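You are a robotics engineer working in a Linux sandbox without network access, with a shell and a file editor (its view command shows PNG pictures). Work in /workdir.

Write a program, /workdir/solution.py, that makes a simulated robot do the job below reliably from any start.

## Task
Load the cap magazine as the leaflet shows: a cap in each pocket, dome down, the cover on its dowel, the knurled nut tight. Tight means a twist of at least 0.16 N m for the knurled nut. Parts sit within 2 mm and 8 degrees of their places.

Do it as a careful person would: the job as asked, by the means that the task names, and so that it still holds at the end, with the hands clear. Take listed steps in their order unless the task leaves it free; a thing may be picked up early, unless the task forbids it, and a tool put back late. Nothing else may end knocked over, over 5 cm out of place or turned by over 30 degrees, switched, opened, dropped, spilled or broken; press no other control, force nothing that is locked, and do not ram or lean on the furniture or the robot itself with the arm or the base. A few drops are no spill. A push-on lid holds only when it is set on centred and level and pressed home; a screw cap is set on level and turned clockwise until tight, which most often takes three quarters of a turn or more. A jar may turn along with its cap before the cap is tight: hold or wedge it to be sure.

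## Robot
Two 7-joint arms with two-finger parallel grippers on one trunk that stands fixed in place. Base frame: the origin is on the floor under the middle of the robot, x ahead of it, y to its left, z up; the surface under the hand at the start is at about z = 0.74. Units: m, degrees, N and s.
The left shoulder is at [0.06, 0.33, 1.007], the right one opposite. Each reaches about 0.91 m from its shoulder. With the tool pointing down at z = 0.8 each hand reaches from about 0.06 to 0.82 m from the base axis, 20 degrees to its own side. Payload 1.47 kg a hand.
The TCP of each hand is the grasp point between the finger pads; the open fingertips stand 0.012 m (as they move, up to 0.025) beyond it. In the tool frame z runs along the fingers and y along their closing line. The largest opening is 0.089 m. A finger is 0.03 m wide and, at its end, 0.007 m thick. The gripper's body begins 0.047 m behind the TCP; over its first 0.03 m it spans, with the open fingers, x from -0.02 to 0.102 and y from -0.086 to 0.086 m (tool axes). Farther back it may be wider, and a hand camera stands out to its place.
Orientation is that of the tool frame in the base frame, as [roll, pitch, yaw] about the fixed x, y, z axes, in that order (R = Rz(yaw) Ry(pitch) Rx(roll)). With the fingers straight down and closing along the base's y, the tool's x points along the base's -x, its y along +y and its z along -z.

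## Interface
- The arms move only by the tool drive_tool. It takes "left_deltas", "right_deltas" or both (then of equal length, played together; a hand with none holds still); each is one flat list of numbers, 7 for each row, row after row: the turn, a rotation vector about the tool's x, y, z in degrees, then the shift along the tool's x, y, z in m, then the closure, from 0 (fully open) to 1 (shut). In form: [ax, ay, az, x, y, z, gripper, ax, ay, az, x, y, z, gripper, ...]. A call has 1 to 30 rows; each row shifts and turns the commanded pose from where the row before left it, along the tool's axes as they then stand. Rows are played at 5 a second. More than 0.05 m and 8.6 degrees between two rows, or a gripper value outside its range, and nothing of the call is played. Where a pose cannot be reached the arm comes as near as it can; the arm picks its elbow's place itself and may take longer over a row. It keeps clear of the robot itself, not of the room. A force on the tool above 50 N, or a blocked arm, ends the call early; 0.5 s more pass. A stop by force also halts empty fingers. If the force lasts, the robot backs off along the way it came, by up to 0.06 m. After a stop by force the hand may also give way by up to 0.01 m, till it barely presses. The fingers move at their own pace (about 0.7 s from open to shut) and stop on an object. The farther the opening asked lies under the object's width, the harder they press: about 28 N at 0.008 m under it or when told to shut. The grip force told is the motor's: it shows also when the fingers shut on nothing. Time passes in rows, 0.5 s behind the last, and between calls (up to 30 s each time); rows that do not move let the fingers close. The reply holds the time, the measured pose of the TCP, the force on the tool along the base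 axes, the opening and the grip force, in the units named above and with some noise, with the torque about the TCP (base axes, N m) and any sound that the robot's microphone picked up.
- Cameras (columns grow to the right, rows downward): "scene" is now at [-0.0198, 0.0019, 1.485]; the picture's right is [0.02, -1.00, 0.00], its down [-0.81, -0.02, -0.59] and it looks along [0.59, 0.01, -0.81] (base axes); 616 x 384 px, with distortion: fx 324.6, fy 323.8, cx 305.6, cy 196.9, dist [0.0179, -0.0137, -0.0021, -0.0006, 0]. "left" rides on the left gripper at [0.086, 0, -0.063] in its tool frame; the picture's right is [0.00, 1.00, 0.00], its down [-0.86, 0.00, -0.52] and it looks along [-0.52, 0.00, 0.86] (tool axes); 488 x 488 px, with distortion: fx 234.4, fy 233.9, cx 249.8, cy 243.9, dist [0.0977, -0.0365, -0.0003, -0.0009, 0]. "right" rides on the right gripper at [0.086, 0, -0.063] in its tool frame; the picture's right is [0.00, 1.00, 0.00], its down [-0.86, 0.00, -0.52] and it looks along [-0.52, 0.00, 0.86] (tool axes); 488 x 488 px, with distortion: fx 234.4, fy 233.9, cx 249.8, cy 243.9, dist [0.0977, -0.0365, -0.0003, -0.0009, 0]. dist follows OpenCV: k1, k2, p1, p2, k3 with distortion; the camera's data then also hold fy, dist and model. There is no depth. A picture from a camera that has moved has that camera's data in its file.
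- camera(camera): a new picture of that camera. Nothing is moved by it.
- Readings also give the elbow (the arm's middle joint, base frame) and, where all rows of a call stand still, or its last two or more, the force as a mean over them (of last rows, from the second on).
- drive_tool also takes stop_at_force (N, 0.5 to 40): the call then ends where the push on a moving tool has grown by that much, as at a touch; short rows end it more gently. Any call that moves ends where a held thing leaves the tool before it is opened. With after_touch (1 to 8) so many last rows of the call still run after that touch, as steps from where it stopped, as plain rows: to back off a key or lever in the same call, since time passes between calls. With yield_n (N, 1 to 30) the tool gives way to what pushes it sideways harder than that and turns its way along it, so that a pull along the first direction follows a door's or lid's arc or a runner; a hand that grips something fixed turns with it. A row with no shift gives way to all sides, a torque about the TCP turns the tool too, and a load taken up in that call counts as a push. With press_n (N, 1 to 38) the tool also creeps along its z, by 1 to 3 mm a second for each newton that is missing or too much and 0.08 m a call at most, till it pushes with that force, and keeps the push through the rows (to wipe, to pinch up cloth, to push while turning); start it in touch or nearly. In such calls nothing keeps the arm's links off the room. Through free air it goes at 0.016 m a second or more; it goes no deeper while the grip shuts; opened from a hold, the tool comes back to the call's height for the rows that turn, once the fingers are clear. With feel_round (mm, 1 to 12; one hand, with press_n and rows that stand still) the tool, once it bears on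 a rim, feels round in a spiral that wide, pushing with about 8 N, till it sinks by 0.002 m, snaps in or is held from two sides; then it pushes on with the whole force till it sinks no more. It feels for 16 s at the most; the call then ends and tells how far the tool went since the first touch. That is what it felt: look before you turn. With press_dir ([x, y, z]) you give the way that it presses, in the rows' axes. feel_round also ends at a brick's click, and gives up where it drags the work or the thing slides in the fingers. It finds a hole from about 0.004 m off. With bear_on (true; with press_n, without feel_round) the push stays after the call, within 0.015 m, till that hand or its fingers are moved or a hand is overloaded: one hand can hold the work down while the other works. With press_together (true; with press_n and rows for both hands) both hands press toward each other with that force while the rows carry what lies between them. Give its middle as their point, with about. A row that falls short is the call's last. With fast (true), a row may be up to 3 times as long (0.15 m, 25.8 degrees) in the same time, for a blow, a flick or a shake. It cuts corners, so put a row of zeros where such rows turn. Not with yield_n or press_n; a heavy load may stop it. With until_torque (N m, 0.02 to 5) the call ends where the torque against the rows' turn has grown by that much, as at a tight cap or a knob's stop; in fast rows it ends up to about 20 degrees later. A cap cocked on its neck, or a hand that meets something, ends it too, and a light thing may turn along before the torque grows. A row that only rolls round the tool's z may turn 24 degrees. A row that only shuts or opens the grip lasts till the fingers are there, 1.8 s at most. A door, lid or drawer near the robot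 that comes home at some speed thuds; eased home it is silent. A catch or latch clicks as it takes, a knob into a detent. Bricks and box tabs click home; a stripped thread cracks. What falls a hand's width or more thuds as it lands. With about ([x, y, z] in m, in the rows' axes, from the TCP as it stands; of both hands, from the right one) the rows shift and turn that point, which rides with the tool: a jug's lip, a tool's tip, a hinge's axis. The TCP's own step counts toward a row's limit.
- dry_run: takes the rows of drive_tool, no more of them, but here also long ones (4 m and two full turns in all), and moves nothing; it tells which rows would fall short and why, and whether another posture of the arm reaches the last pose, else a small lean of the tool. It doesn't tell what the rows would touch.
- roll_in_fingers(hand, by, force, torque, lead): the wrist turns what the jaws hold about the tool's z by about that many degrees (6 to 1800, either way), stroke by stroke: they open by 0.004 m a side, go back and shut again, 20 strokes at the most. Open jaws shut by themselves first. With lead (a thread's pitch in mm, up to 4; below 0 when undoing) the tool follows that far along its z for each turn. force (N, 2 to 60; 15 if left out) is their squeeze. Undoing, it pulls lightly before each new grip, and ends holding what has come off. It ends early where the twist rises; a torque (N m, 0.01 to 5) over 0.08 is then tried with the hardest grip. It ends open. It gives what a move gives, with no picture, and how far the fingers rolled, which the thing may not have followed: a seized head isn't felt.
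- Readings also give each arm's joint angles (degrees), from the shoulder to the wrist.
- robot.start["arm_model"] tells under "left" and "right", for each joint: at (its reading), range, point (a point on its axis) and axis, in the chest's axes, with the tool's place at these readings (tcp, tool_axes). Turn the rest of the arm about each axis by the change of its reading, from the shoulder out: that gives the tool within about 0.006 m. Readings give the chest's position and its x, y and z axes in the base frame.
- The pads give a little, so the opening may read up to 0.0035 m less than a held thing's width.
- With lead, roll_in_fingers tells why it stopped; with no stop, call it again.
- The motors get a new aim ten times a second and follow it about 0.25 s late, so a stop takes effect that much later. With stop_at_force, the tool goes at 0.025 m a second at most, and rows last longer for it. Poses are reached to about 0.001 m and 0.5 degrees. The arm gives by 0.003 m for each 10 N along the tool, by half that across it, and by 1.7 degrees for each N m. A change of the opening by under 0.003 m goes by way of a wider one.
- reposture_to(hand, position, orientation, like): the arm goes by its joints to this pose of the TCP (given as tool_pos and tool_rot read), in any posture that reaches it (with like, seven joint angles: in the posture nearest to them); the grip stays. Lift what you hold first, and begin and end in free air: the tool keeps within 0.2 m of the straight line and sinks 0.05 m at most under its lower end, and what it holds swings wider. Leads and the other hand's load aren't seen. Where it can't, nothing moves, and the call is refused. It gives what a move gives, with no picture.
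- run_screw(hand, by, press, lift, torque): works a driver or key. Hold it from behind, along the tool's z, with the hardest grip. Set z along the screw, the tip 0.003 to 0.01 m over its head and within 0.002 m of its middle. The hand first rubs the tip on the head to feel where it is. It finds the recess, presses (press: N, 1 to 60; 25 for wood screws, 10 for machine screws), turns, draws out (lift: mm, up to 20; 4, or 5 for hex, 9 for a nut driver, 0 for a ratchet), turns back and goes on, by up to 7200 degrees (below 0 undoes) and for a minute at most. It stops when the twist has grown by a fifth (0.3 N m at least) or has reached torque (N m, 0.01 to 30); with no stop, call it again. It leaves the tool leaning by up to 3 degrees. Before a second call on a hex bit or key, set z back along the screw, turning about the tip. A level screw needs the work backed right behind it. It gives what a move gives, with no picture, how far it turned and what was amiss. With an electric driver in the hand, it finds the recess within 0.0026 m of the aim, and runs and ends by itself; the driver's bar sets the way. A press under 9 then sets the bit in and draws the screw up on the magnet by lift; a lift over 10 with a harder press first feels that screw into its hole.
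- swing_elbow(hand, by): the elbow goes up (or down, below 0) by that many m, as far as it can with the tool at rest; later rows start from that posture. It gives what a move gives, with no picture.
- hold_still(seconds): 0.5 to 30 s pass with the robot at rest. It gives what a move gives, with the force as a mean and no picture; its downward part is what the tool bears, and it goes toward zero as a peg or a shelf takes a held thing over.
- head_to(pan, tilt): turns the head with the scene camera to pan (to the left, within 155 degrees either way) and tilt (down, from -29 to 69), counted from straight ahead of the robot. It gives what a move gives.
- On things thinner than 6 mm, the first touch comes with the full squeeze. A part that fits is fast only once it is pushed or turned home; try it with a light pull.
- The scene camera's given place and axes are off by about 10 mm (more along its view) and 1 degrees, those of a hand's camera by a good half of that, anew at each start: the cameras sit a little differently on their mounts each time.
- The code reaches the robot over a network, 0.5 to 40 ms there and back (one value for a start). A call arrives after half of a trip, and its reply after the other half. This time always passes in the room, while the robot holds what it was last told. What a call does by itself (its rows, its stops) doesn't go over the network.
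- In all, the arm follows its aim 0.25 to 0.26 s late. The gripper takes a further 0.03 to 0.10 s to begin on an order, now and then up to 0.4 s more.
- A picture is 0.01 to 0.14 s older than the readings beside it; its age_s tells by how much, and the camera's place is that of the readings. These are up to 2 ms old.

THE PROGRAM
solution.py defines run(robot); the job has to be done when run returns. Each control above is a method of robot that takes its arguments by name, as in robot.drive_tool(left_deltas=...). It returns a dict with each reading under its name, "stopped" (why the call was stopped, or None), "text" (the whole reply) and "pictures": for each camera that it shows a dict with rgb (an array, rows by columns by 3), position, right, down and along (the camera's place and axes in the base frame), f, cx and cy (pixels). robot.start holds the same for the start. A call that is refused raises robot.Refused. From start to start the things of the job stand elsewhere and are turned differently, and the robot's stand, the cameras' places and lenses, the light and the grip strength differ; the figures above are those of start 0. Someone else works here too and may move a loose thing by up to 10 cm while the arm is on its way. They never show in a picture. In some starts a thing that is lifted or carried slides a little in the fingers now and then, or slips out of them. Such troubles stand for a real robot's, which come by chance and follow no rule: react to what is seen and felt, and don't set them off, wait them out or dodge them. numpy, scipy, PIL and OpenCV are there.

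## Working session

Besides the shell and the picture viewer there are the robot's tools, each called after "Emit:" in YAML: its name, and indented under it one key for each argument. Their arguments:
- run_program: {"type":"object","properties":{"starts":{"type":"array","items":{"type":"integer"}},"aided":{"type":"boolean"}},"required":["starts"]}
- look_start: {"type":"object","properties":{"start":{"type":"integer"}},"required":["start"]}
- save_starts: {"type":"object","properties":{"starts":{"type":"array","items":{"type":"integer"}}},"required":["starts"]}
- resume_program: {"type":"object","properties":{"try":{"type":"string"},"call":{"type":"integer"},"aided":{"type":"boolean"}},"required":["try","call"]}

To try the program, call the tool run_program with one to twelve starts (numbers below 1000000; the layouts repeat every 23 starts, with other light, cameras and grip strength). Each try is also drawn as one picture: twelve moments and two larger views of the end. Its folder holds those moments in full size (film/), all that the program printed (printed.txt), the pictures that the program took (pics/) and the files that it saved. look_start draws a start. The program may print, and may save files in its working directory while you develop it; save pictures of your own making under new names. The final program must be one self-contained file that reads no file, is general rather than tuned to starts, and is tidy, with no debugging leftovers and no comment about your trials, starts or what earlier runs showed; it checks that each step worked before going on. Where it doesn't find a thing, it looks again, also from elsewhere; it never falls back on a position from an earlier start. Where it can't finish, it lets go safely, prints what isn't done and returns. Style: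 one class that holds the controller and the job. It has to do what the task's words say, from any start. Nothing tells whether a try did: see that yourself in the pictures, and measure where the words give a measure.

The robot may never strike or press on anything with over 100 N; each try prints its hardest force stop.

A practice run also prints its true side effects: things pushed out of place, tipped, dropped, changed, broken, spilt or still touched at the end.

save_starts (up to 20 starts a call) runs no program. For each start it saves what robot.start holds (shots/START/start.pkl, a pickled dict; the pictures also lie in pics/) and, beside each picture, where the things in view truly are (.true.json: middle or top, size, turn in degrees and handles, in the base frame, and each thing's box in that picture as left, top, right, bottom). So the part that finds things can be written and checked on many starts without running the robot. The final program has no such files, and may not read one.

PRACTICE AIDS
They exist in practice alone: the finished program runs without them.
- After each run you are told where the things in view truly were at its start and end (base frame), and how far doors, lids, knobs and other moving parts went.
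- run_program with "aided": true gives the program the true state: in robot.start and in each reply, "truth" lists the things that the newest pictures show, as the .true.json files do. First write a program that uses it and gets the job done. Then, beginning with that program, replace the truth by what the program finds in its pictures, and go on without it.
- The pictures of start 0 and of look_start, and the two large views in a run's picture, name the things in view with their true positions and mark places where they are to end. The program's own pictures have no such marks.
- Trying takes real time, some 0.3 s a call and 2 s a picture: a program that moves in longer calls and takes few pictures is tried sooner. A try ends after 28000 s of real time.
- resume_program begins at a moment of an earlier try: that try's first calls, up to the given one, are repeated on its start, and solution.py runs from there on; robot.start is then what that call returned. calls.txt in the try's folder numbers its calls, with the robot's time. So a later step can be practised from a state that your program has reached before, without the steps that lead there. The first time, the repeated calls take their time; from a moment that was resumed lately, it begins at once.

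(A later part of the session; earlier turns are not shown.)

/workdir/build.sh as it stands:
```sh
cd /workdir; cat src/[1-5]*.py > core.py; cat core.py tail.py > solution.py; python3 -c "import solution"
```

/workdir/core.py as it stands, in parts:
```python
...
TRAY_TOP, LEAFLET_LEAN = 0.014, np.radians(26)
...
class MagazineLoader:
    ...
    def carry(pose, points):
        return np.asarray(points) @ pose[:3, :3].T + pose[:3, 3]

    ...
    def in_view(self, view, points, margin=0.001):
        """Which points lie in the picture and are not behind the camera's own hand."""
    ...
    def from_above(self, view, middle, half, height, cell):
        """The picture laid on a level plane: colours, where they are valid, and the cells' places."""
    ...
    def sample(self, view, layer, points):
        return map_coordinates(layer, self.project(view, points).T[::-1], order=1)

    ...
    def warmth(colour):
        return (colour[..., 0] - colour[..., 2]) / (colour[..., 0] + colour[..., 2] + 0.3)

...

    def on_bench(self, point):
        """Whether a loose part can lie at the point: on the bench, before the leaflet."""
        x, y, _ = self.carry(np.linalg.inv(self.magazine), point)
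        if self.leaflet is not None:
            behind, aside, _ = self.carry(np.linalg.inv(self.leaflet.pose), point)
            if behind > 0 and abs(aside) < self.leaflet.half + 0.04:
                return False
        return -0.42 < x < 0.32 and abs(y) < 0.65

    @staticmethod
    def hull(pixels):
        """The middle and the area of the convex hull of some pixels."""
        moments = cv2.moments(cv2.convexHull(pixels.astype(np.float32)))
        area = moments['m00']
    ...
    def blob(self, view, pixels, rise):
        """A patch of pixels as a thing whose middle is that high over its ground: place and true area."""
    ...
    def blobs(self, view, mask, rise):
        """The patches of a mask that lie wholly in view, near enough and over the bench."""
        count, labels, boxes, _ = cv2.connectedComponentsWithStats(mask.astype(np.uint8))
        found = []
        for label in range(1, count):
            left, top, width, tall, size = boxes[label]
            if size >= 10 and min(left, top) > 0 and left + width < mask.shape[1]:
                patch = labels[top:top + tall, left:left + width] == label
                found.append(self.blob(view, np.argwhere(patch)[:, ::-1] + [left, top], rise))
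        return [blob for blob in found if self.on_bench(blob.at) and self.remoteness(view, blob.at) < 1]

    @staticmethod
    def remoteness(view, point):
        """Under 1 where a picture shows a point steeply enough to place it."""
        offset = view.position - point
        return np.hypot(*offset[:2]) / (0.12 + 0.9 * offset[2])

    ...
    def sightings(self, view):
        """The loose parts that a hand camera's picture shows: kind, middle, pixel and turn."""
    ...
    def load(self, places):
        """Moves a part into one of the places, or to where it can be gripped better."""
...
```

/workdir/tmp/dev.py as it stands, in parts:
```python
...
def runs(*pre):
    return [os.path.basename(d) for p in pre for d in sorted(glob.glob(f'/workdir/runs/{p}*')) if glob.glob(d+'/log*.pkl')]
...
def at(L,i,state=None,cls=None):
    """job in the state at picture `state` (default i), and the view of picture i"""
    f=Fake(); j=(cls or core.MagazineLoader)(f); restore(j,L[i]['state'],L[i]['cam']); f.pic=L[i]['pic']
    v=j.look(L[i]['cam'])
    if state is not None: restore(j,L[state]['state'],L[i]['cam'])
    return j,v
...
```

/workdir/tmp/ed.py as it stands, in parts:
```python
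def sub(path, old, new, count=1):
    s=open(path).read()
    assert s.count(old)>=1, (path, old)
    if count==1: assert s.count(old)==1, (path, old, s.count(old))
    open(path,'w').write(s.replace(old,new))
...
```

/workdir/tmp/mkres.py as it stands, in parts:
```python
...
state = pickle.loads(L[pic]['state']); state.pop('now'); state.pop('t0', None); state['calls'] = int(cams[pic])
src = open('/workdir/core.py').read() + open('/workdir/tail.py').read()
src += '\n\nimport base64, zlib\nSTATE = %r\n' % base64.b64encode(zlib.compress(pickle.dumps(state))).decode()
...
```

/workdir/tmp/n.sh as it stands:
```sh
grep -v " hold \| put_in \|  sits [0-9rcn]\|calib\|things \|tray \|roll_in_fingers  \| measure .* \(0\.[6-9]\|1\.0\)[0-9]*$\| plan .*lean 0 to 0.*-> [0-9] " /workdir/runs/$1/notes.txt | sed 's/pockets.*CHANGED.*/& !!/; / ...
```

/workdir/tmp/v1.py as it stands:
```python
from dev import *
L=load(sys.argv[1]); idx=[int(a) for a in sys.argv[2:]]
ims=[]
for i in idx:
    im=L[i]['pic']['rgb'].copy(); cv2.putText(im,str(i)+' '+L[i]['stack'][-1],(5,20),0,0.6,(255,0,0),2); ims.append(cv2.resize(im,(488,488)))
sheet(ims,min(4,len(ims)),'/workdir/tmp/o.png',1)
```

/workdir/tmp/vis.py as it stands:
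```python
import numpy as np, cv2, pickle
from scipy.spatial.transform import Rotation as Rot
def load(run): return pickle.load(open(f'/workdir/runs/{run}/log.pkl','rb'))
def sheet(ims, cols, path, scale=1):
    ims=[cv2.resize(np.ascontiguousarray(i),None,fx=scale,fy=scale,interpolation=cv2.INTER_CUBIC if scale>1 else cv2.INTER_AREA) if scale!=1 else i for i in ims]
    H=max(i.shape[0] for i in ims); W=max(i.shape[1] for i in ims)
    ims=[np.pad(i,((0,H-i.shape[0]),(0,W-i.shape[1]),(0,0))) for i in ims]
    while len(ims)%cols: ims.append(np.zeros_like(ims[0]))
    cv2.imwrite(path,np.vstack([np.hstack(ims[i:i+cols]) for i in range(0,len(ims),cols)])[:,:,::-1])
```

View /workdir/tmp/o1.png

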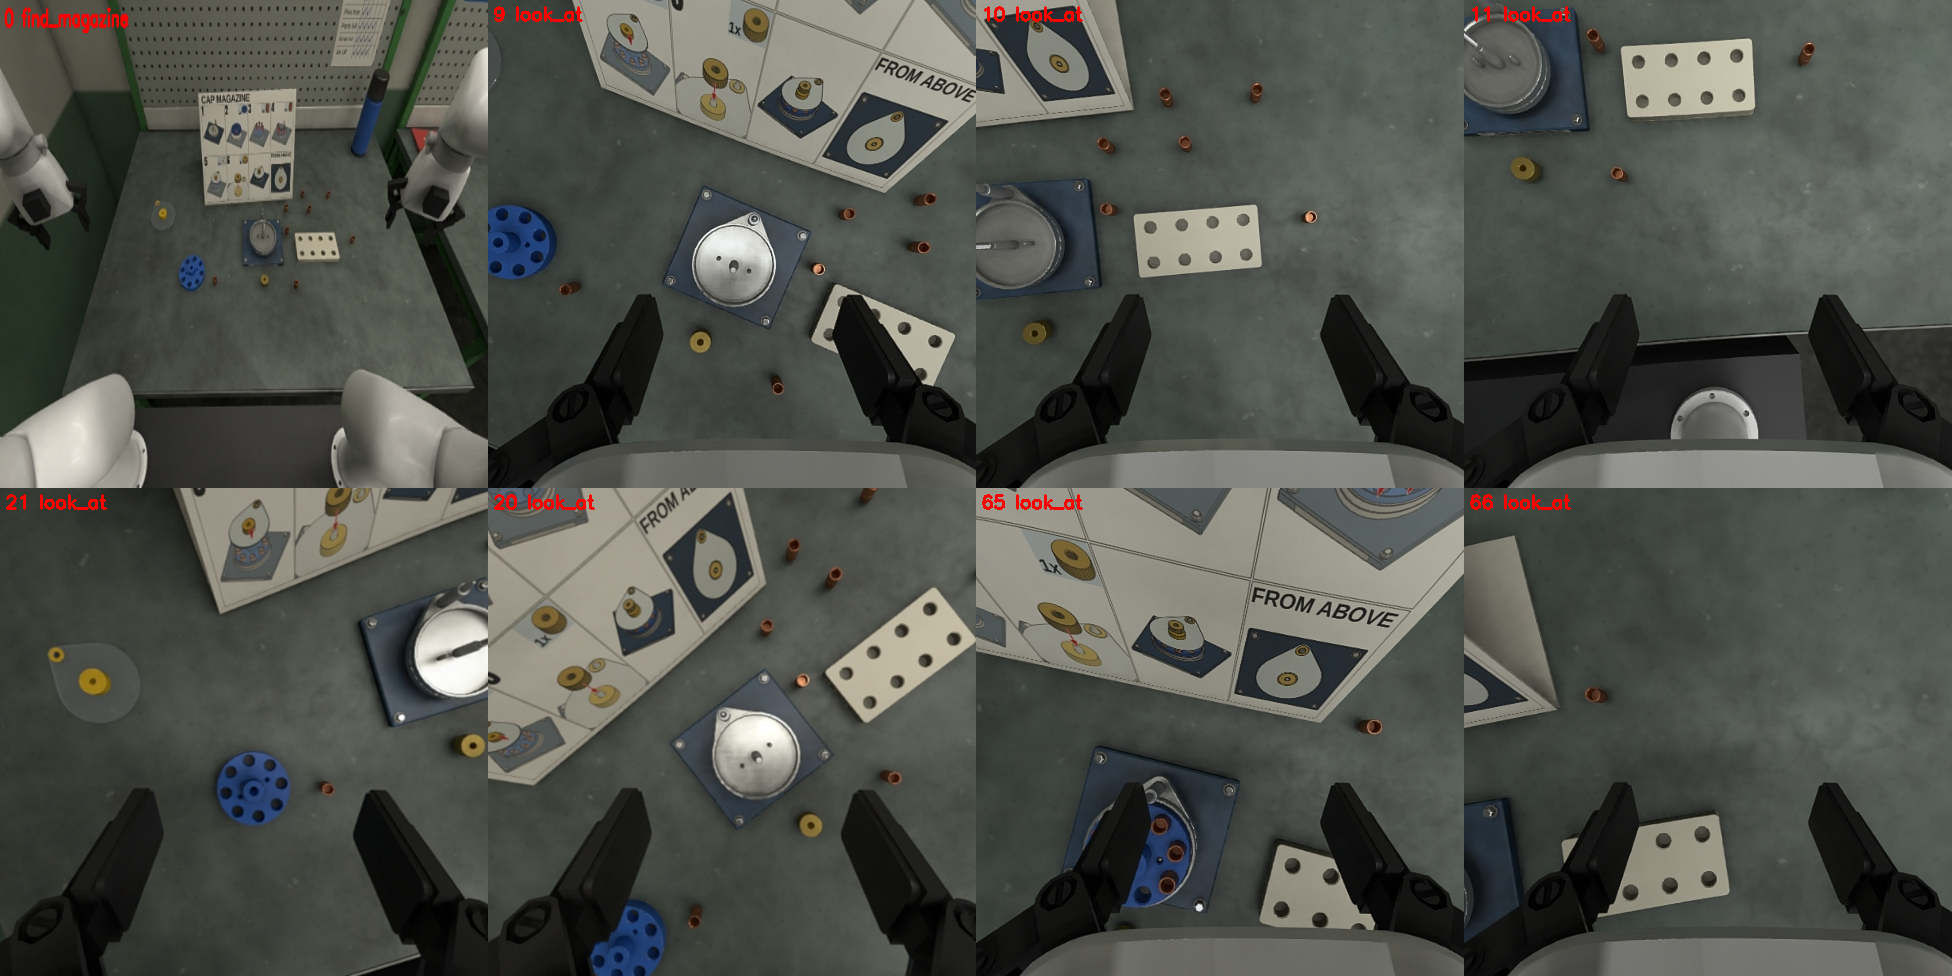

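```bash
cd /workdir/tmp; cat ed.py; cat > e50.py <<'EOF'
from ed import *
sub(P, '''    def on_bench(self, point):
        """Whether a loose part can lie at the point: on the bench, before the leaflet."""
        x, y, _ = self.carry(np.linalg.inv(self.magazine), point)
        if self.leaflet is not None:
            behind, aside, _ = self.carry(np.linalg.inv(self.leaflet.pose), point)
            if behind > 0 and abs(aside) < self.leaflet.half + 0.04:
                return False
        return -0.42 < x < 0.32 and abs(y) < 0.65
''', '''    def on_bench(self, point):
        x, y, _ = self.carry(np.linalg.inv(self.magazine), point)
        return -0.42 < x < 0.36 and abs(y) < 0.65

    def printed(self, view, point):
        """Whether the line of sight to a point on the bench meets the leaflet first."""
        if self.leaflet is None:
            return False
        eye, point = self.carry(np.linalg.inv(self.leaflet.pose), [self.eye(view)[0], point])
        face = [-np.cos(LEAFLET_LEAN), 0, np.sin(LEAFLET_LEAN)]
        crossing = eye + (point - eye) * (eye @ face) / ((eye - point) @ face)
        return point[0] > 0 and abs(crossing[1]) < self.leaflet.half + 0.004
''')
sub(P, '''        return [blob for blob in found if self.on_bench(blob.at) and self.remoteness(view, blob.at) < 1]
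''', '''        return [blob for blob in found
                if self.on_bench(blob.at) and self.remoteness(view, blob.at) < 1 and not self.printed(view, blob.at)]
''')
EOF
python e50.py; sh ../build.sh; grep -n "on_bench" ../core.py
cat > s9.py <<'EOF'
# compare sightings old/new over the logged pictures
from dev import *
import importlib.util
spec=importlib.util.spec_from_file_location('old','/workdir/tmp/core_old.py'); old=importlib.util.module_from_spec(spec); spec.loader.exec_module(old)
from multiprocessing import Pool
def one(run):
    L=load(run); out=[]
    for i in range(len(L)):
        if L[i]['cam']=='scene' or 'calibrate' in L[i]['stack']: continue
        st=23 if i<23 else None
        j,v=at(L,i,st); k,w=at(L,i,st,old.MagazineLoader)
        if st: j.stock_taken=k.stock_taken=False
        a=[(s.kind,*np.round(s.at[:2],3)) for s in j.sightings(v)]; b=[(s.kind,*np.round(s.at[:2],3)) for s in k.sightings(w)]
        if a!=b: out.append(f"{run} {i} new {[(s[0],float(s[1]),float(s[2])) for s in a if s not in b]} lost {[(s[0],float(s[1]),float(s[2])) for s in b if s not in a]}")
    return out
with Pool(4) as p:
    for o in p.imap(one,runs(*sys.argv[1:])): print('\n'.join(o)) if o else None
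EOF
nproc; ls core_old.py
```

```text
def sub(path, old, new, count=1):
    s=open(path).read()
    assert s.count(old)>=1, (path, old)
    if count==1: assert s.count(old)==1, (path, old, s.count(old))
    open(path,'w').write(s.replace(old,new))
H,S,P,L,J=['/workdir/src/%s.py'%n for n in ('1_head','2_see','3_parts','4_plan','5_job')]
T='/workdir/tail.py'
715:            if max(size) < 0.25 and self.on_bench([*middle, 0]) and min(size) > 0.05:
736:    def on_bench(self, point):
777:                if self.on_bench(blob.at) and self.remoteness(view, blob.at) < 1 and not self.printed(view, blob.at)]
2ls: cannot access 'core_old.py': No such file or directory
```

```bash
cd /workdir/tmp; python - <<'EOF'
s=open('/workdir/core.py').read()
s=s.replace("return point[0] > 0 and abs(crossing[1]) < self.leaflet.half + 0.004","return point[0] > 0 and abs(point[1]) < self.leaflet.half + 0.04").replace("x < 0.36","x < 0.32")
open('core_old.py','w').write(s)
EOF
sed -i 's/Pool(4)/Pool(2)/' s9.py; ls /workdir/shots | tr '\n' ' '; python - <<'EOF'
import json,glob,numpy as np
f=sorted(glob.glob('/workdir/shots/*/pics/*scene*.true.json'))
print(len(f)); print(json.dumps(json.load(open(f[0])))[:1500])
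EOF
time python s9.py 021 2>&1 | cut -c1-200 | head -80
```

```text
0 1 10 11 12 13 14 15 16 17 18 19 2 20 21 22 3 4 5 6 7 8 9 23
{"time_s": 0.0, "things": [{"name": "blue rotor", "centre": [0.369, 0.114, 0.755], "size": [0.101, 0.101, 0.03], "yaw": -70.0, "tilt": 0, "foot_top_z": [0.74, 0.77], "box": [246, 217, 287, 255]}, {"name": "clear cover", "centre": [0.525, 0.392, 0.748], "size": [0.11, 0.131, 0.016], "yaw": -71.0, "tilt": 0, "foot_top_z": [0.74, 0.756], "box": [152, 169, 193, 206]}, {"name": "domed copper cap", "centre": [0.346, -0.231, 0.751], "size": [0.016, 0.016, 0.023], "yaw": 30.0, "tilt": 0, "foot_top_z": [0.74, 0.763], "box": [402, 240, 411, 249]}, {"name": "domed copper cap", "centre": [0.613, -0.398, 0.751], "size": [0.016, 0.016, 0.023], "yaw": 72.0, "tilt": 0, "foot_top_z": [0.74, 0.763], "box": [447, 158, 454, 166]}, {"name": "domed copper cap", "centre": [0.422, -0.237, 0.751], "size": [0.016, 0.016, 0.023], "yaw": -102.0, "tilt": 0, "foot_top_z": [0.74, 0.763], "box": [401, 214, 408, 223]}, {"name": "domed copper cap", "centre": [0.724, -0.133, 0.751], "size": [0.016, 0.016, 0.023], "yaw": 107.0, "tilt": 0, "foot_top_z": [0.74, 0.763], "box": [353, 131, 359, 139]}, {"name": "domed copper cap", "centre": [0.582, 0.125, 0.751], "size": [0.016, 0.016, 0.023], "yaw": 38.0, "tilt": 0, "foot_top_z": [0.74, 0.763], "box": [265, 165, 272, 173]}, {"name": "domed copper cap", "centre": [0.438, -0.023, 0.751], "size": [0.016, 0.016, 0.023], "yaw": 162.0, "tilt": 0, "foot_top_z": [0.74, 0.763], "box": [317, 208, 324, 217]}, {"name": "domed copper cap", "centre": [0.66, -0.267, 0.751], "size"
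021_start21 9 new [('cap', 0.759, -0.307)] lost []
021_start21 10 new [('cap', 0.759, -0.304)] lost []
021_start21 20 new [('cap', 0.759, -0.307)] lost []
021_start21 27 new [('cap', 0.758, -0.308)] lost []
021_start21 31 new [('cap', 0.756, -0.304)] lost []
021_start21 32 new [('cap', 0.755, -0.304)] lost []
021_start21 35 new [('cap', 0.76, -0.308)] lost []
021_start21 47 new [('cap', 0.756, -0.302)] lost []
021_start21 48 new [('cap', 0.756, -0.302)] lost []
021_start21 55 new [('cap', 0.759, -0.307)] lost []
021_start21 58 new [('cap', 0.759, -0.307)] lost []
021_start21 59 new [('cap', 0.76, -0.304)] lost []
021_start21 61 new [('cap', 0.758, -0.308)] lost []
021_start21 65 new [('cap', 0.758, -0.308)] lost []
021_start21 66 new [('cap', 0.758, -0.303)] lost []
real	0m11.932s
user	0m20.844s
sys	0m0.914s
```

```bash
cd /workdir/tmp; python - <<'EOF'
import json,glob,numpy as np
for s in range(23):
    T=json.load(open(glob.glob(f'/workdir/shots/{s}/pics/*scene*.true.json')[0]))['things']
    if s==0: print({t['name'] for t in T})
    mag=[t for t in T if 'maga' in t['name'] or 'dish' in t['name']]
    parts=[t for t in T if t['name'] in('blue rotor','clear cover','domed copper cap') or 'nut' in t['name']]
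    oth=[(t['name'],t['centre'][:2]) for t in T if t not in parts]
    c=np.array([t['centre'][:2] for t in parts])
    print(s,len(parts),c.min(0),c.max(0),oth)
EOF
```

```text
{'domed copper cap', 'blue rotor', 'knurled nut', 'clear cover'}
0 11 [ 0.346 -0.398] [0.756 0.392] []
1 11 [ 0.46  -0.437] [0.766 0.343] []
2 11 [ 0.391 -0.34 ] [0.738 0.519] []
3 11 [ 0.419 -0.329] [0.785 0.384] []
4 11 [ 0.379 -0.384] [0.714 0.388] []
5 11 [ 0.438 -0.398] [0.813 0.362] []
6 11 [ 0.438 -0.291] [0.812 0.346] []
7 11 [ 0.434 -0.49 ] [0.734 0.295] []
8 11 [ 0.38  -0.397] [0.781 0.356] []
9 11 [ 0.415 -0.293] [0.775 0.286] []
10 11 [ 0.453 -0.429] [0.788 0.214] []
11 11 [ 0.435 -0.241] [0.787 0.254] []
12 11 [ 0.476 -0.256] [0.768 0.313] []
13 11 [ 0.467 -0.156] [0.773 0.388] []
14 11 [ 0.378 -0.416] [0.768 0.381] []
15 11 [ 0.367 -0.25 ] [0.817 0.446] []
16 11 [ 0.391 -0.316] [0.749 0.491] []
17 11 [ 0.344 -0.215] [0.752 0.478] []
18 11 [ 0.397 -0.23 ] [0.695 0.448] []
19 11 [ 0.396 -0.143] [0.74  0.426] []
20 11 [ 0.366 -0.398] [0.77  0.328] []
21 11 [ 0.44  -0.489] [0.758 0.358] []
22 11 [ 0.385 -0.386] [0.761 0.325] []
```

```bash
cd /workdir/tmp; for s in 17 18 19 20 22 101 202 303 404; do echo "== $s"; grep " tray " ../runs/021_start$s/notes.txt | cut -c1-200; sh n.sh 021_start$s 190 | grep -v "plan rotor.*-> rotor\|plan cover.*-> cover\|plan nut.*-> nut"; done
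```

```text
== 17
50 23 90.5 tray (array([ 0.56, -0.18]), array([0.087, 0.046])) leaflet (array([0.82 , 0.072]), np.float64(2.0), np.float64(0.218))
74 28 126.8 update new [] gone ['nut#10(751.3 33.1 750.5 lean 0 to 0 turn 0)']
95 32 149.7 update new ['nut#12(752.0 34.4 750.5 lean 0 to 0 turn 0 ?)'] gone []
95 32 149.7 measure 1 cap#3(696.1 -21.3 752.5 lean 0 to 0 turn 0) 0.54
125 38 185.9 orient nut#12(752.1 32.6 750.5 lean 0 to 0 turn -2 ?) 0.88
270 64 371.2 pockets
294 68 402.1 plan nut#12(752.1 32.6 750.5 lean 0 to 0 turn -2) left [-15.  22.  22.] span 0.03 play 0.012 -> bench [0.64 0.2 ] cost 2.2 cpu 1.0
317 70 429.5 put_down nut#12(640.6 200.3 750.5 lean 0 to 0 turn -45)
333 73 457.7 reply drive_tool stopped in row 2 (left hand): it sank and bears again, or is held from two sides {'the left tool went since the first touch': [0.0011, -0.0004, -0.0014]} 
337 73 613.1 reply roll_in_fingers the twist at the wrist rose to the torque asked for {'fingers rolled': 183.0, 'strokes': 4} 
== 18
50 23 88.5 tray (array([ 0.561, -0.235]), array([0.05 , 0.044])) leaflet (array([0.722, 0.049]), np.float64(-2.0), np.float64(0.228))
50 23 88.5 measure 1 rotor#1(413.3 24.8 753.0 lean 0 to 0 turn -27) 0.2
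52 24 95.4 PICK FAILED rotor#1(413.3 24.8 753.0 lean 0 to 0 turn -27 ?) 0.0891
58 27 105.3 orient rotor#1(409.1 9.4 753.1 lean 0 to 0 turn 40 ?) 0.9
87 33 145.6 pockets
280 67 373.4 pockets
327 74 581.9 reply roll_in_fingers the twist at the wrist rose to the torque asked for {'fingers rolled': 184.0, 'strokes': 4} 
== 19
50 23 89.3 tray (array([ 0.56, -0.18]), array([0.088, 0.046])) leaflet (array([ 0.812, -0.016]), np.float64(9.0), np.float64(0.214))
77 28 128.1 measure 1 cap#2(740.6 39.5 752.2 lean 0 to 0 turn 0) 0.54
265 61 360.7 pockets
285 65 386.6 plan nut#9(693.8 -8.3 750.2 lean 0 to 0 turn 0) left [-15.  12.  12.] span 0.03 play 0.012 -> bench [0.64 0.2 ] cost 1.9 cpu 1.3
308 67 413.7 put_down nut#9(639.5 200.1 750.2 lean 0 to 0 turn 2)
332 70 638.7 reply roll_in_fingers the twist at the wrist rose to the torque asked for {'fingers rolled': 21.0, 'strokes': 2} 
== 20
51 23 89.2 tray (array([ 0.56 , -0.281]), array([0.089, 0.045])) leaflet (array([0.81 , 0.003]), np.float64(-4.0), np.float64(0.214))
274 61 350.3 pockets
295 64 398.8 reply drive_tool  {'the left tool went since the first touch': [0.0003, 0.0, -0.0015]} 
299 65 402.5 plan nut#9(723.8 -50.2 750.7 lean 0 to 0 turn 0) right [30. 12. 12.] span 0.03 play 0.012 -> bench [0.48 0.08] cost 2.1 cpu 1.2
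306 67 419.4 measure 1 nut#9(724.1 -50.4 750.6 lean 0 to 0 turn 0) 0.0
306 67 419.4 PICK FAILED nut#9(723.8 -50.2 750.7 lean 0 to 0 turn 0 ?) 0.0419
311 69 425.9 update new ['nut#12(707.3 -151.1 750.7 lean 0 to 0 turn 0 ?)'] gone []
313 70 431.8 orient nut#9(723.8 -50.2 750.7 lean 0 to 0 turn 0 ?) 0.0
319 73 444.8 orient nut#12(708.2 -148.0 750.7 lean 0 to 0 turn -1 ?) 0.88
342 76 624.5 reply roll_in_fingers the twist at the wrist rose to the torque asked for {'fingers rolled': 184.0, 'strokes': 4} 
== 22
50 23 88.0 tray (array([ 0.561, -0.281]), array([0.087, 0.046])) leaflet (array([ 0.816, -0.044]), np.float64(5.0), np.float64(0.217))
75 28 123.8 update new [] gone ['nut#8(762.9 -23.7 750.5 lean 0 to 0 turn 0)']
101 32 159.2 update new ['nut#12(760.3 -21.6 750.5 lean 0 to 0 turn 0 ?)'] gone []
128 38 192.4 orient nut#12(761.7 -23.8 750.5 lean 0 to 0 turn -3 ?) 0.98
164 44 235.7 reply drive_tool stopped in row 10 (right hand): the held thing left the tool {} 
164 44 235.7 PUT FAILED 0 [  60.339 -129.377    7.784] 0.0002
167 45 239.7 update new ['cap#13(693.8 -219.0 752.5 lean 0 to 0 turn 0 ?)'] gone []
175 49 253.3 orient cap#13(692.3 -217.5 750.0 lean 24 to -71 turn 3 ?) 0.33
179 51 265.9 update new ['cap#14(763.4 -179.0 752.5 lean 0 to 0 turn 0 ?)'] gone []
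179 51 265.9 pockets
181 52 269.1 update new [] gone ['cap#13(692.3 -217.5 750.0 lean 24 to -71 turn 3)']
185 54 278.6 orient cap#14(766.4 -184.5 748.4 lean 90 to 106 turn 16 ?) 0.99
274 70 384.9 plan cap#14(766.4 -184.5 748.4 lean 90 to 106 turn 16) right [16. 12. 12.] span 0.023 play 0.012 -> bench [ 0.6  -0.44] cost 2.1 cpu 0.1
295 72 409.0 reply drive_tool stopped in row 5 (right hand): the force on the tool changed by as much as was asked {} 3
297 72 411.6 put_down cap#14(602.6 -428.0 748.5 lean 90 to 78 turn -12)
297 72 411.6 plan cap#14(602.6 -428.0 748.5 lean 90 to 78 turn -12) right [ 78. -25.  65.] span 0.016 play 0.012 -> bench [ 0.6  -0.44] cost 3.0 cpu 0.1
318 74 438.2 put_down cap#14(600.4 -440.5 752.5 lean 0 to 0 turn -20)
331 76 456.2 reply drive_tool stopped in row 12 (right hand): the held thing left the tool {} 
331 76 456.2 PUT FAILED 4 [  24.948 -162.059   14.513] 0.0001
334 77 460.2 update new ['cap#15(586.6 -329.2 766.5 lean 0 to 0 turn 0 ?)'] gone []
342 81 474.2 orient cap#15(585.7 -328.1 766.5 lean 0 to 0 turn 10 ?) 0.9
346 83 487.5 pockets
375 89 522.4 pockets
401 93 557.2 plan nut#12(761.7 -23.8 750.5 lean 0 to 0 turn -3) left [-45.  32.  32.] span 0.03 play 0.012 -> bench [0.48 0.08] cost 2.9 cpu 1.1
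421 95 581.8 put_down nut#12(480.2 80.9 750.5 lean 0 to 0 turn 11)
442 98 839.6 reply roll_in_fingers the twist at the wrist rose to the torque asked for {'fingers rolled': 301.0, 'strokes': 4} 
== 101
50 23 89.8 tray (array([ 0.61 , -0.281]), array([0.087, 0.046])) leaflet (array([ 0.815, -0.05 ]), np.float64(-3.0), np.float64(0.224))
254 61 348.9 pockets
304 68 570.6 reply roll_in_fingers the twist at the wrist rose to the torque asked for {'fingers rolled': 11.0, 'strokes': 2} 
== 202
50 23 90.3 tray (array([ 0.56, -0.18]), array([0.087, 0.046])) leaflet (array([0.722, 0.047]), np.float64(-2.0), np.float64(0.227))
50 23 90.3 measure 1 rotor#1(414.3 24.4 752.0 lean 0 to 0 turn -25) 0.13
50 23 90.3 SEARCH rotor
56 26 103.0 update new ['rotor#14(415.5 26.4 752.0 lean 0 to 0 turn 0 ?)'] gone []
56 26 103.0 update new [] gone ['cap#12(570.3 239.6 752.0 lean 0 to 0 turn 0)', 'nut#13(516.0 254.6 750.0 lean 0 to 0 turn 0)']
56 26 103.0 update new ['cap#15(570.2 239.3 752.0 lean 0 to 0 turn 0 ?)', 'nut#16(520.5 256.0 750.0 lean 0 to 0 turn 0 ?)'] gone []
62 29 115.5 orient rotor#14(409.6 8.9 752.0 lean 0 to 0 turn 39 ?) 0.79
68 32 129.4 orient cap#15(567.7 240.1 752.0 lean 0 to 0 turn 15 ?) 0.97
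74 35 144.0 orient nut#16(518.3 256.1 750.0 lean 0 to 0 turn -2 ?) 0.72
98 40 178.7 update new ['cap#17(670.9 54.8 752.0 lean 0 to 0 turn 0 ?)'] gone []
98 40 178.7 measure 1 cap#2(625.2 201.5 752.1 lean 0 to 0 turn 0) 0.52
129 46 214.9 orient cap#17(675.0 62.6 752.0 lean 0 to 0 turn 42 ?) 0.85
131 47 222.2 measure 1 cap#4(675.1 63.2 752.1 lean 0 to 0 turn 0) 0.52
134 48 225.2 measure 1 cap#4(674.6 62.8 752.1 lean 0 to 0 turn 0) 0.52
206 59 311.5 update new ['cap#18(393.5 -195.3 752.0 lean 0 to 0 turn 0 ?)'] gone []
219 60 324.0 PICK FAILED cap#7(546.3 -51.5 752.2 lean 0 to 0 turn 0 ?) 0.0281
226 63 336.6 orient cap#7(548.0 -50.3 752.0 lean 0 to 0 turn -1 ?) 0.85
232 66 350.3 orient cap#18(396.7 -192.8 752.0 lean 0 to 0 turn 19 ?) 0.9
239 68 368.4 pockets
241 69 371.7 measure 1 cap#7(547.7 -49.9 752.1 lean 0 to 0 turn -1) 0.54
289 77 423.1 measure 1 cap#15(568.1 239.9 752.1 lean 0 to 0 turn 15) 0.54
312 81 449.0 measure 1 cap#18(397.3 -193.2 752.1 lean 0 to 0 turn 19) 0.52
337 86 481.7 pockets
368 92 521.6 measure 1 nut#16(518.0 255.9 749.9 lean 0 to 0 turn -2) 0.54
368 92 521.6 measure 2 nut#16(518.3 255.9 750.0 lean 0 to 0 turn -2) 0.53
388 93 726.7 reply roll_in_fingers the twist at the wrist rose to the torque asked for {'fingers rolled': 386.0, 'strokes': 8} 
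== 303
51 23 91.5 tray (array([ 0.559, -0.18 ]), array([0.046, 0.087])) leaflet (array([ 0.785, -0.058]), np.float64(8.0), np.float64(0.214))
51 23 91.5 measure 1 rotor#1(565.4 210.1 752.3 lean 0 to 0 turn 8) 0.55
287 61 377.1 pockets
331 68 588.1 reply roll_in_fingers the twist at the wrist rose to the torque asked for {'fingers rolled': 184.0, 'strokes': 4} 
== 404
50 23 89.4 tray (array([ 0.61, -0.13]), array([0.046, 0.087])) leaflet (array([ 0.84 , -0.009]), np.float64(7.0), np.float64(0.213))
268 61 351.9 pockets
310 68 545.6 reply roll_in_fingers the twist at the wrist rose to the torque asked for {'fingers rolled': 134.0, 'strokes': 3} 
```

```bash
cd /workdir/tmp; python v1.py 021_start18 0 9 10 11 20 21 22 23; grep -n "things\|cap#7\|cap#4\|cap#17\|cap#18" ../runs/021_start202/notes.txt | cut -c1-400; grep "things" ../runs/021_start18/notes.txt; python - <<'EOF'
import json,glob
T=json.load(open(glob.glob(f'/workdir/shots/18/pics/*scene*.true.json')[0]))['things']
print([(t['name'][-4:],t['centre'][:2]) for t in T])
EOF
```

```text
5:50 23 90.3 things 9 [('cap', 0.625, 0.201), ('cap', 0.675, 0.063), ('cap', 0.672, -0.161), ('cap', 0.696, -0.23), ('cap', 0.546, -0.05), ('cap', 0.401, -0.091), ('cover', 0.55, 0.441), ('cap', 0.57, 0.24), ('nut', 0.521, 0.256)]
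18:98 40 178.7 update new ['cap#17(670.9 54.8 752.0 lean 0 to 0 turn 0 ?)'] gone []
23:129 46 214.9 orient cap#17(675.0 62.6 752.0 lean 0 to 0 turn 42 ?) 0.85
24:129 46 214.9 plan cap#4(674.5 62.6 752.0 lean 0 to 0 turn 0) left [ 0. 12. 12.] at [-4.5   -0.    25.491] span 0.016 play 0.012 -> 6 [0.59  0.013] cost 3.2 cpu 0.5
25:131 47 222.2 measure 1 cap#4(675.1 63.2 752.1 lean 0 to 0 turn 0) 0.52
26:134 48 225.2 measure 1 cap#4(674.6 62.8 752.1 lean 0 to 0 turn 0) 0.52
38:203 58 307.2 plan cap#7(546.9 -51.7 752.0 lean 0 to 0 turn 0) right [75. 12. 12.] at [-4.5   -0.    25.491] span 0.016 play 0.012 -> 3 [0.539 0.065] cost 2.5 cpu 0.7
39:206 59 311.5 update new ['cap#18(393.5 -195.3 752.0 lean 0 to 0 turn 0 ?)'] gone []
40:219 60 324.0 PICK FAILED cap#7(546.3 -51.5 752.2 lean 0 to 0 turn 0 ?) 0.0281
41:226 63 336.6 orient cap#7(548.0 -50.3 752.0 lean 0 to 0 turn -1 ?) 0.85
42:232 66 350.3 orient cap#18(396.7 -192.8 752.0 lean 0 to 0 turn 19 ?) 0.9
44:239 68 368.4 plan cap#7(548.0 -50.3 752.0 lean 0 to 0 turn -1) left [-90. -12. -12.] at [ 4.5   -0.    25.491] span 0.016 play 0.012 -> 4 [0.538 0.035] cost 2.5 cpu 0.8
45:241 69 371.7 measure 1 cap#7(547.7 -49.9 752.1 lean 0 to 0 turn -1) 0.54
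58:309 80 443.4 plan cap#18(396.7 -192.8 752.0 lean 0 to 0 turn 19) left [-60.   0.  -0.] at [ 0.     0.    23.241] span 0.016 play 0.012 -> 3 [0.539 0.065] cost 1.0 cpu 0.4
59:312 81 449.0 measure 1 cap#18(397.3 -193.2 752.1 lean 0 to 0 turn 19) 0.52
50 23 88.5 things 11 [('rotor', 0.413, 0.025), ('cap', 0.625, 0.202), ('cap', 0.567, 0.241), ('cap', 0.676, 0.065), ('cap', 0.672, -0.16), ('cap', 0.696, -0.229), ('cap', 0.545, -0.049), ('cap', 0.4, -0.091), ('cap', 0.397, -0.193), ('nut', 0.519, 0.257), ('cover', 0.547, 0.442)]
[('otor', [0.409, 0.009]), ('over', [0.541, 0.448]), (' cap', [0.397, -0.193]), (' cap', [0.675, 0.063]), (' cap', [0.4, -0.091]), (' cap', [0.695, -0.23]), (' cap', [0.567, 0.241]), (' cap', [0.625, 0.202]), (' cap', [0.546, -0.051]), (' cap', [0.671, -0.161]), (' nut', [0.518, 0.257])]
```

View /workdir/tmp/o.png

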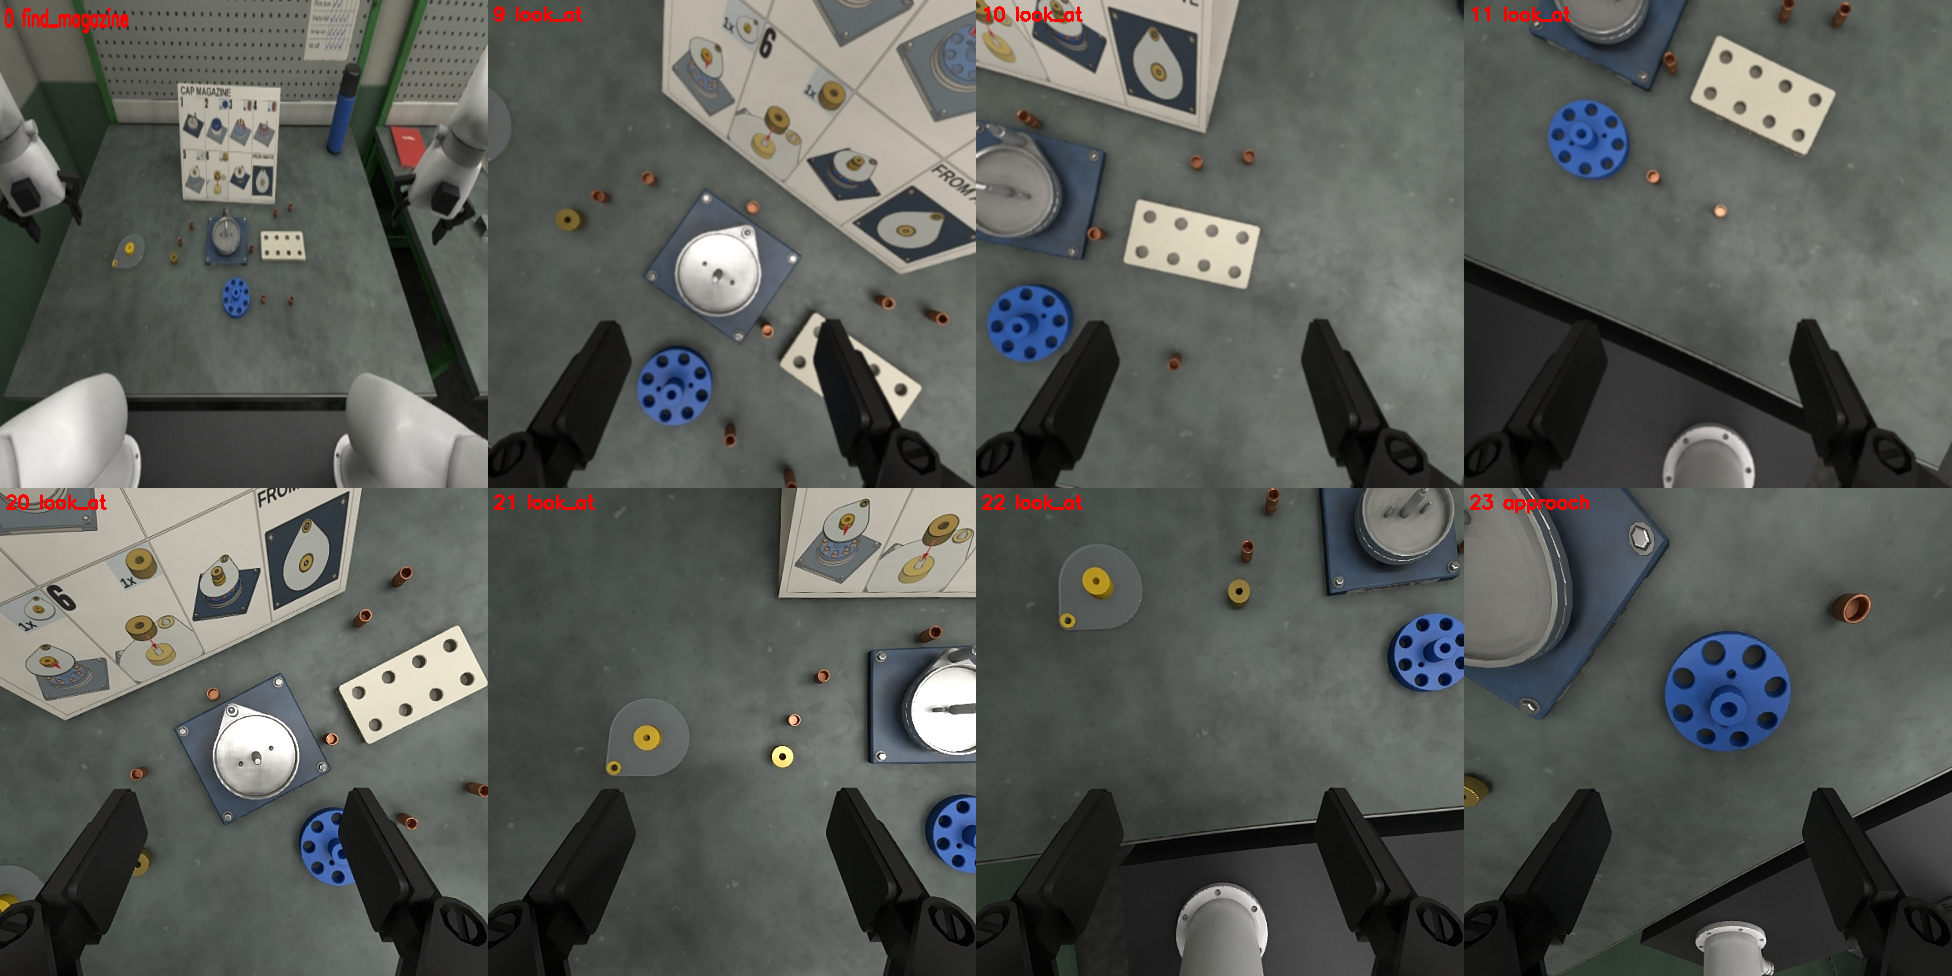

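```bash
cd /workdir/tmp; sed -n 203,222p ../runs/021_start202/calls.txt | cut -c1-260; cat > t3.py <<'EOF'
from dev import *
run=sys.argv[1]; L=load(run)
views=[at(L,i,23)[1] for i in (9,10,11,20,21,22)]; j,_=at(L,23)
mid=j.carry(j.magazine,[-.0145,-.2305,0])[:2]
ims=[]
for v in views:
    c,valid,pl=j.from_above(v,mid,0.13,j.bench+0.014,0.001)
    if valid[130,130] or valid.mean()>.3:
        a=c[100:160,60:200][valid[100:160,60:200]]
        print(v.camera,j.bench_colour[v.camera],np.percentile(a.min(1),[25,50,75]) if len(a) else None, np.percentile(j.warmth(a),[25,50,75]) if len(a) else None)
    im=np.clip(c*100,0,255).astype(np.uint8)*valid[...,None]
    m=valid*(c.min(2)>1.35)*(np.abs(j.warmth(c))<0.17)
    ims+= [im,np.dstack([m*255]*3).astype(np.uint8)]
sheet(ims,6,'o.png',1)
EOF
python t3.py 021_start18
```

```text
203 307.3 s camera
204 309.2 s drive_tool
205 311.5 s drive_tool
206 311.5 s camera
207 312.9 s drive_tool
208 314.7 s drive_tool
209 314.7 s camera
210 315.7 s drive_tool
211 316.4 s drive_tool
212 317.1 s drive_tool
213 318.3 s drive_tool
214 319.0 s drive_tool
215 319.8 s drive_tool
216 320.5 s drive_tool
217 321.6 s drive_tool
218 322.6 s drive_tool
219 324.0 s drive_tool
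220 325.3 s drive_tool
221 327.9 s drive_tool
222 327.9 s camera
right [78. 83. 78.] [0.659 0.903 1.14 ] [0.068 0.079 0.107]
right [78. 83. 78.] [2.343 2.423 2.477] [0.069 0.07  0.072]
right [78. 83. 78.] [2.266 2.29  2.316] [0.075 0.077 0.078]
left [80. 86. 82.] [2.444 2.495 2.514] [0.074 0.075 0.076]
```

View /workdir/tmp/o.png

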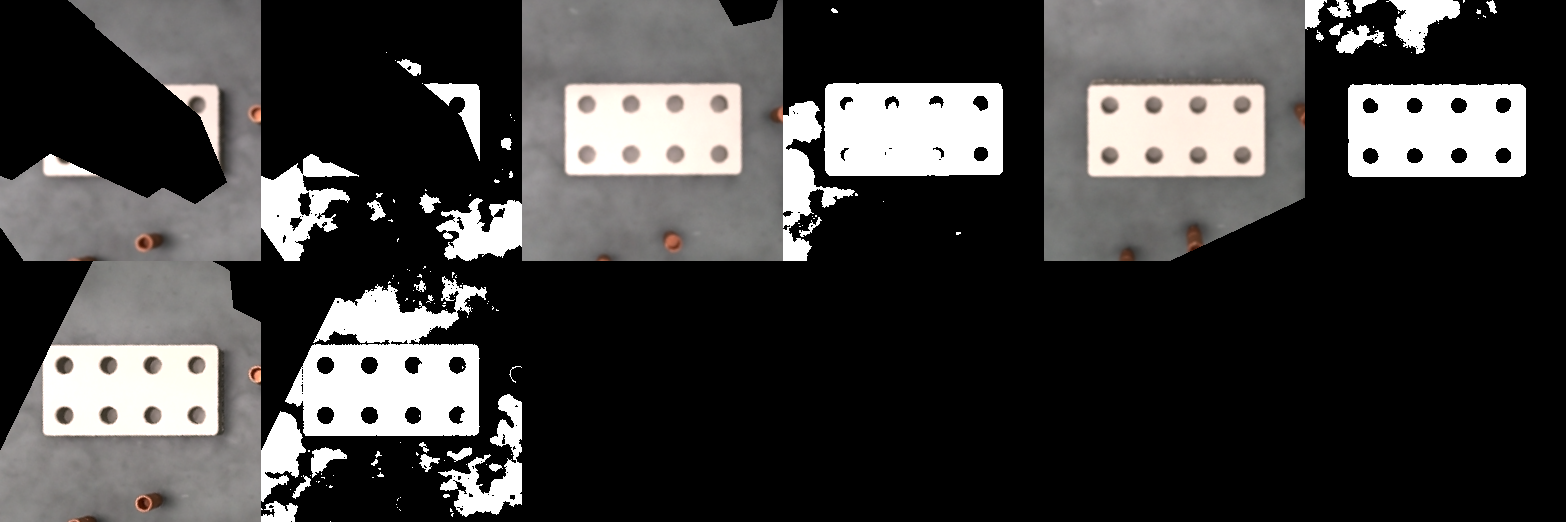

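```bash
cd /workdir/tmp; cat > t4.py <<'EOF'
from dev import *
from multiprocessing import Pool
def one(run):
    L=load(run)
    idx=[i for i,e in enumerate(L) if 'take_stock' in e['stack'] and 'survey' in e['stack']]
    if len(idx)!=6 or len(L)<=idx[-1]+1: return None
    try:
        views=[at(L,i,idx[-1]+1)[1] for i in idx]; j,_=at(L,idx[-1]+1)
    except Exception as e: return None
    if j.leaflet is None: return run+' no leaflet'
    def level(points):
        vals=[]
        for v in views:
            ok=j.in_view(v,points,0.003); x=j.sample(v,v.colour.min(2),points); vals.append(np.where(ok,x,np.nan))
        vals=np.array(vals); n=(~np.isnan(vals)).sum(0); keep=n>0
        s=-np.sort(-np.nan_to_num(vals,nan=-1),0)   # descending; need > 0.6 n votes
        k=np.floor(0.6*n).astype(int)
        return s[np.minimum(k,5),np.arange(len(points))][keep]
    tray=j.carry(j.magazine,[[-.0145+x,-.2305+y,.014] for x in np.linspace(-.008,.008,5) for y in np.linspace(-.08,.08,30)])
    leaf=j.carry(j.leaflet.pose,[[0.0085,y,0.008] for y in np.linspace(-.2,.2,60)])
    g=np.mgrid[0.3:0.75:0.005,-0.5:0.5:0.005,j.bench+.008:1:1].reshape(3,-1).T
    rel=j.carry(np.linalg.inv(j.magazine),g)
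    g=g[(np.abs(rel[:,:2]).max(1)>0.12)&~((np.abs(rel[:,0]+.0145)<.06)&(np.abs(rel[:,1]+.2305)<.1))&(j.carry(np.linalg.inv(j.leaflet.pose),g)[:,0]<-0.01)]
    return '%s tray %s leaf %s bench %s colour %s'%(run,np.percentile(level(tray),[5,50]),np.percentile(level(leaf),[10,25,50]),np.percentile(level(g),[90,97,99]),j.bench_colour['right'])
with Pool(2) as p:
    for o in p.imap(one,runs(*sys.argv[1:])):
        if o: print(o)
EOF
ls ../runs | tr '\n' ' '; python t4.py 01 02
```

```text
002_start1 004_start0 005_start0 006_start0 007_start0 008_start0 009_start0 010_start0 011_start0 012_start1 012_start2 012_start3 012_start4 012_start5 012_start6 013_start3 014_start10 014_start11 014_start12 014_start13 014_start14 014_start15 014_start16 014_start2 014_start6 014_start7 014_start8 014_start9 015_start3 015_start7 016_start11 016_start12 016_start13 016_start3 016_start6 016_start7 016_start8 016_start9 017_start3 018_start0 018_start1 018_start10 018_start14 018_start15 018_start2 018_start4 018_start5 018_start7 018_start8 019_start0 019_start12 019_start14 019_start3 019_start4 019_start9 020_start0 020_start12 020_start14 020_start4 020_start6 020_start9 021_start101 021_start17 021_start18 021_start19 021_start20 021_start202 021_start21 021_start22 021_start303 021_start404 014_start12 tray [2.147 2.321] leaf [1.593 1.644 1.702] bench [1.332 1.498 1.55 ] colour [85. 84. 75.]
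018_start0 tray [2.048 2.095] leaf [1.775 1.798 1.822] bench [1.167 1.28  1.368] colour [67. 78. 76.]
018_start1 tray [2.142 2.213] leaf [1.437 1.59  1.711] bench [1.207 1.332 1.48 ] colour [69.5 77.  75. ]
018_start10 tray [2.156 2.239] leaf [1.543 1.565 1.607] bench [1.195 1.282 1.329] colour [77. 89. 85.]
018_start14 tray [2.09  2.188] leaf [1.744 1.82  1.881] bench [1.172 1.266 1.326] colour [83. 89. 82.]
018_start15 tray [2.018 2.074] leaf [1.432 1.504 1.544] bench [1.214 1.349 1.494] colour [78. 83. 79.]
018_start2 tray [2.086 2.115] leaf [1.781 1.812 1.849] bench [1.265 1.382 1.502] colour [ 97. 100.  87.]
018_start4 tray [2.34  2.447] leaf [1.986 2.044 2.076] bench [1.367 1.484 1.587] colour [66. 68. 58.]
018_start5 tray [2.056 2.135] leaf [1.713 1.732 1.756] bench [1.135 1.229 1.296] colour [63. 74. 70.]
018_start7 tray [1.974 2.058] leaf [1.354 1.412 1.485] bench [1.104 1.207 1.259] colour [82. 86. 79.]
018_start8 tray [2.141 2.19 ] leaf [1.685 1.71  1.738] bench [1.223 1.313 1.394] colour [76. 83. 77.]
019_start0 tray [2.04  2.086] leaf [1.684 1.712 1.733] bench [1.172 1.292 1.374] colour [71. 82. 80.]
019_start12 tray [2.081 2.256] leaf [1.469 1.501 1.549] bench [1.308 1.481 1.533] colour [86. 84. 76.]
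019_start14 tray [2.134 2.188] leaf [1.744 1.777 1.856] bench [1.173 1.26  1.335] colour [83. 90. 82.]
019_start3 tray [2.126 2.181] leaf [1.667 1.708 1.782] bench [1.278 1.461 1.547] colour [77. 84. 83.]
019_start4 tray [2.292 2.393] leaf [1.913 1.98  2.006] bench [1.347 1.462 1.565] colour [67. 69. 59.]
019_start9 tray [2.165 2.237] leaf [1.537 1.578 1.607] bench [1.201 1.3   1.453] colour [69. 71. 65.]
020_start0 tray [2.059 2.1  ] leaf [1.734 1.756 1.783] bench [1.17  1.283 1.372] colour [67. 78. 76.]
020_start12 tray [2.083 2.231] leaf [1.476 1.5   1.55 ] bench [1.319 1.486 1.538] colour [86.  84.  75.5]
020_start14 tray [2.119 2.193] leaf [1.691 1.782 1.869] bench [1.178 1.264 1.329] colour [82. 89. 81.]
020_start4 tray [2.287 2.39 ] leaf [1.913 1.967 2.002] bench [1.35  1.465 1.571] colour [66. 68. 59.]
020_start6 tray [2.16  2.317] leaf [1.735 1.77  1.844] bench [1.274 1.364 1.459] colour [86. 92. 87.]
020_start9 tray [2.135 2.196] leaf [1.523 1.562 1.594] bench [1.198 1.301 1.453] colour [69. 71. 65.]
021_start101 tray [2.015 2.202] leaf [1.445 1.484 1.516] bench [1.148 1.223 1.345] colour [66. 78. 79.]
021_start17 tray [2.044 2.068] leaf [1.524 1.571 1.66 ] bench [1.185 1.368 1.439] colour [78. 84. 77.]
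021_start18 tray [2.337 2.455] leaf [1.691 1.772 1.807] bench [1.41  1.542 1.636] colour [78. 83. 78.]
021_start19 tray [1.953 2.019] leaf [1.547 1.592 1.631] bench [1.191 1.31  1.424] colour [100. 108. 100.]
021_start20 tray [2.448 2.508] leaf [1.501 1.536 1.599] bench [1.317 1.466 1.526] colour [64. 67. 60.]
021_start202 tray [2.173 2.206] leaf [1.492 1.565 1.665] bench [1.278 1.407 1.513] colour [82. 87. 77.]
021_start21 tray [2.124 2.213] leaf [1.497 1.595 1.627] bench [1.13  1.208 1.273] colour [74. 80. 75.]
021_start22 tray [2.146 2.362] leaf [1.848 1.87  1.892] bench [1.251 1.339 1.441] colour [84. 93. 89.]
021_start303 tray [1.946 1.971] leaf [1.614 1.642 1.681] bench [1.129 1.259 1.307] colour [91. 96. 85.]
021_start404 tray [1.914 1.971] leaf [1.553 1.58  1.627] bench [1.132 1.26  1.342] colour [76.5 82.  72. ]
```

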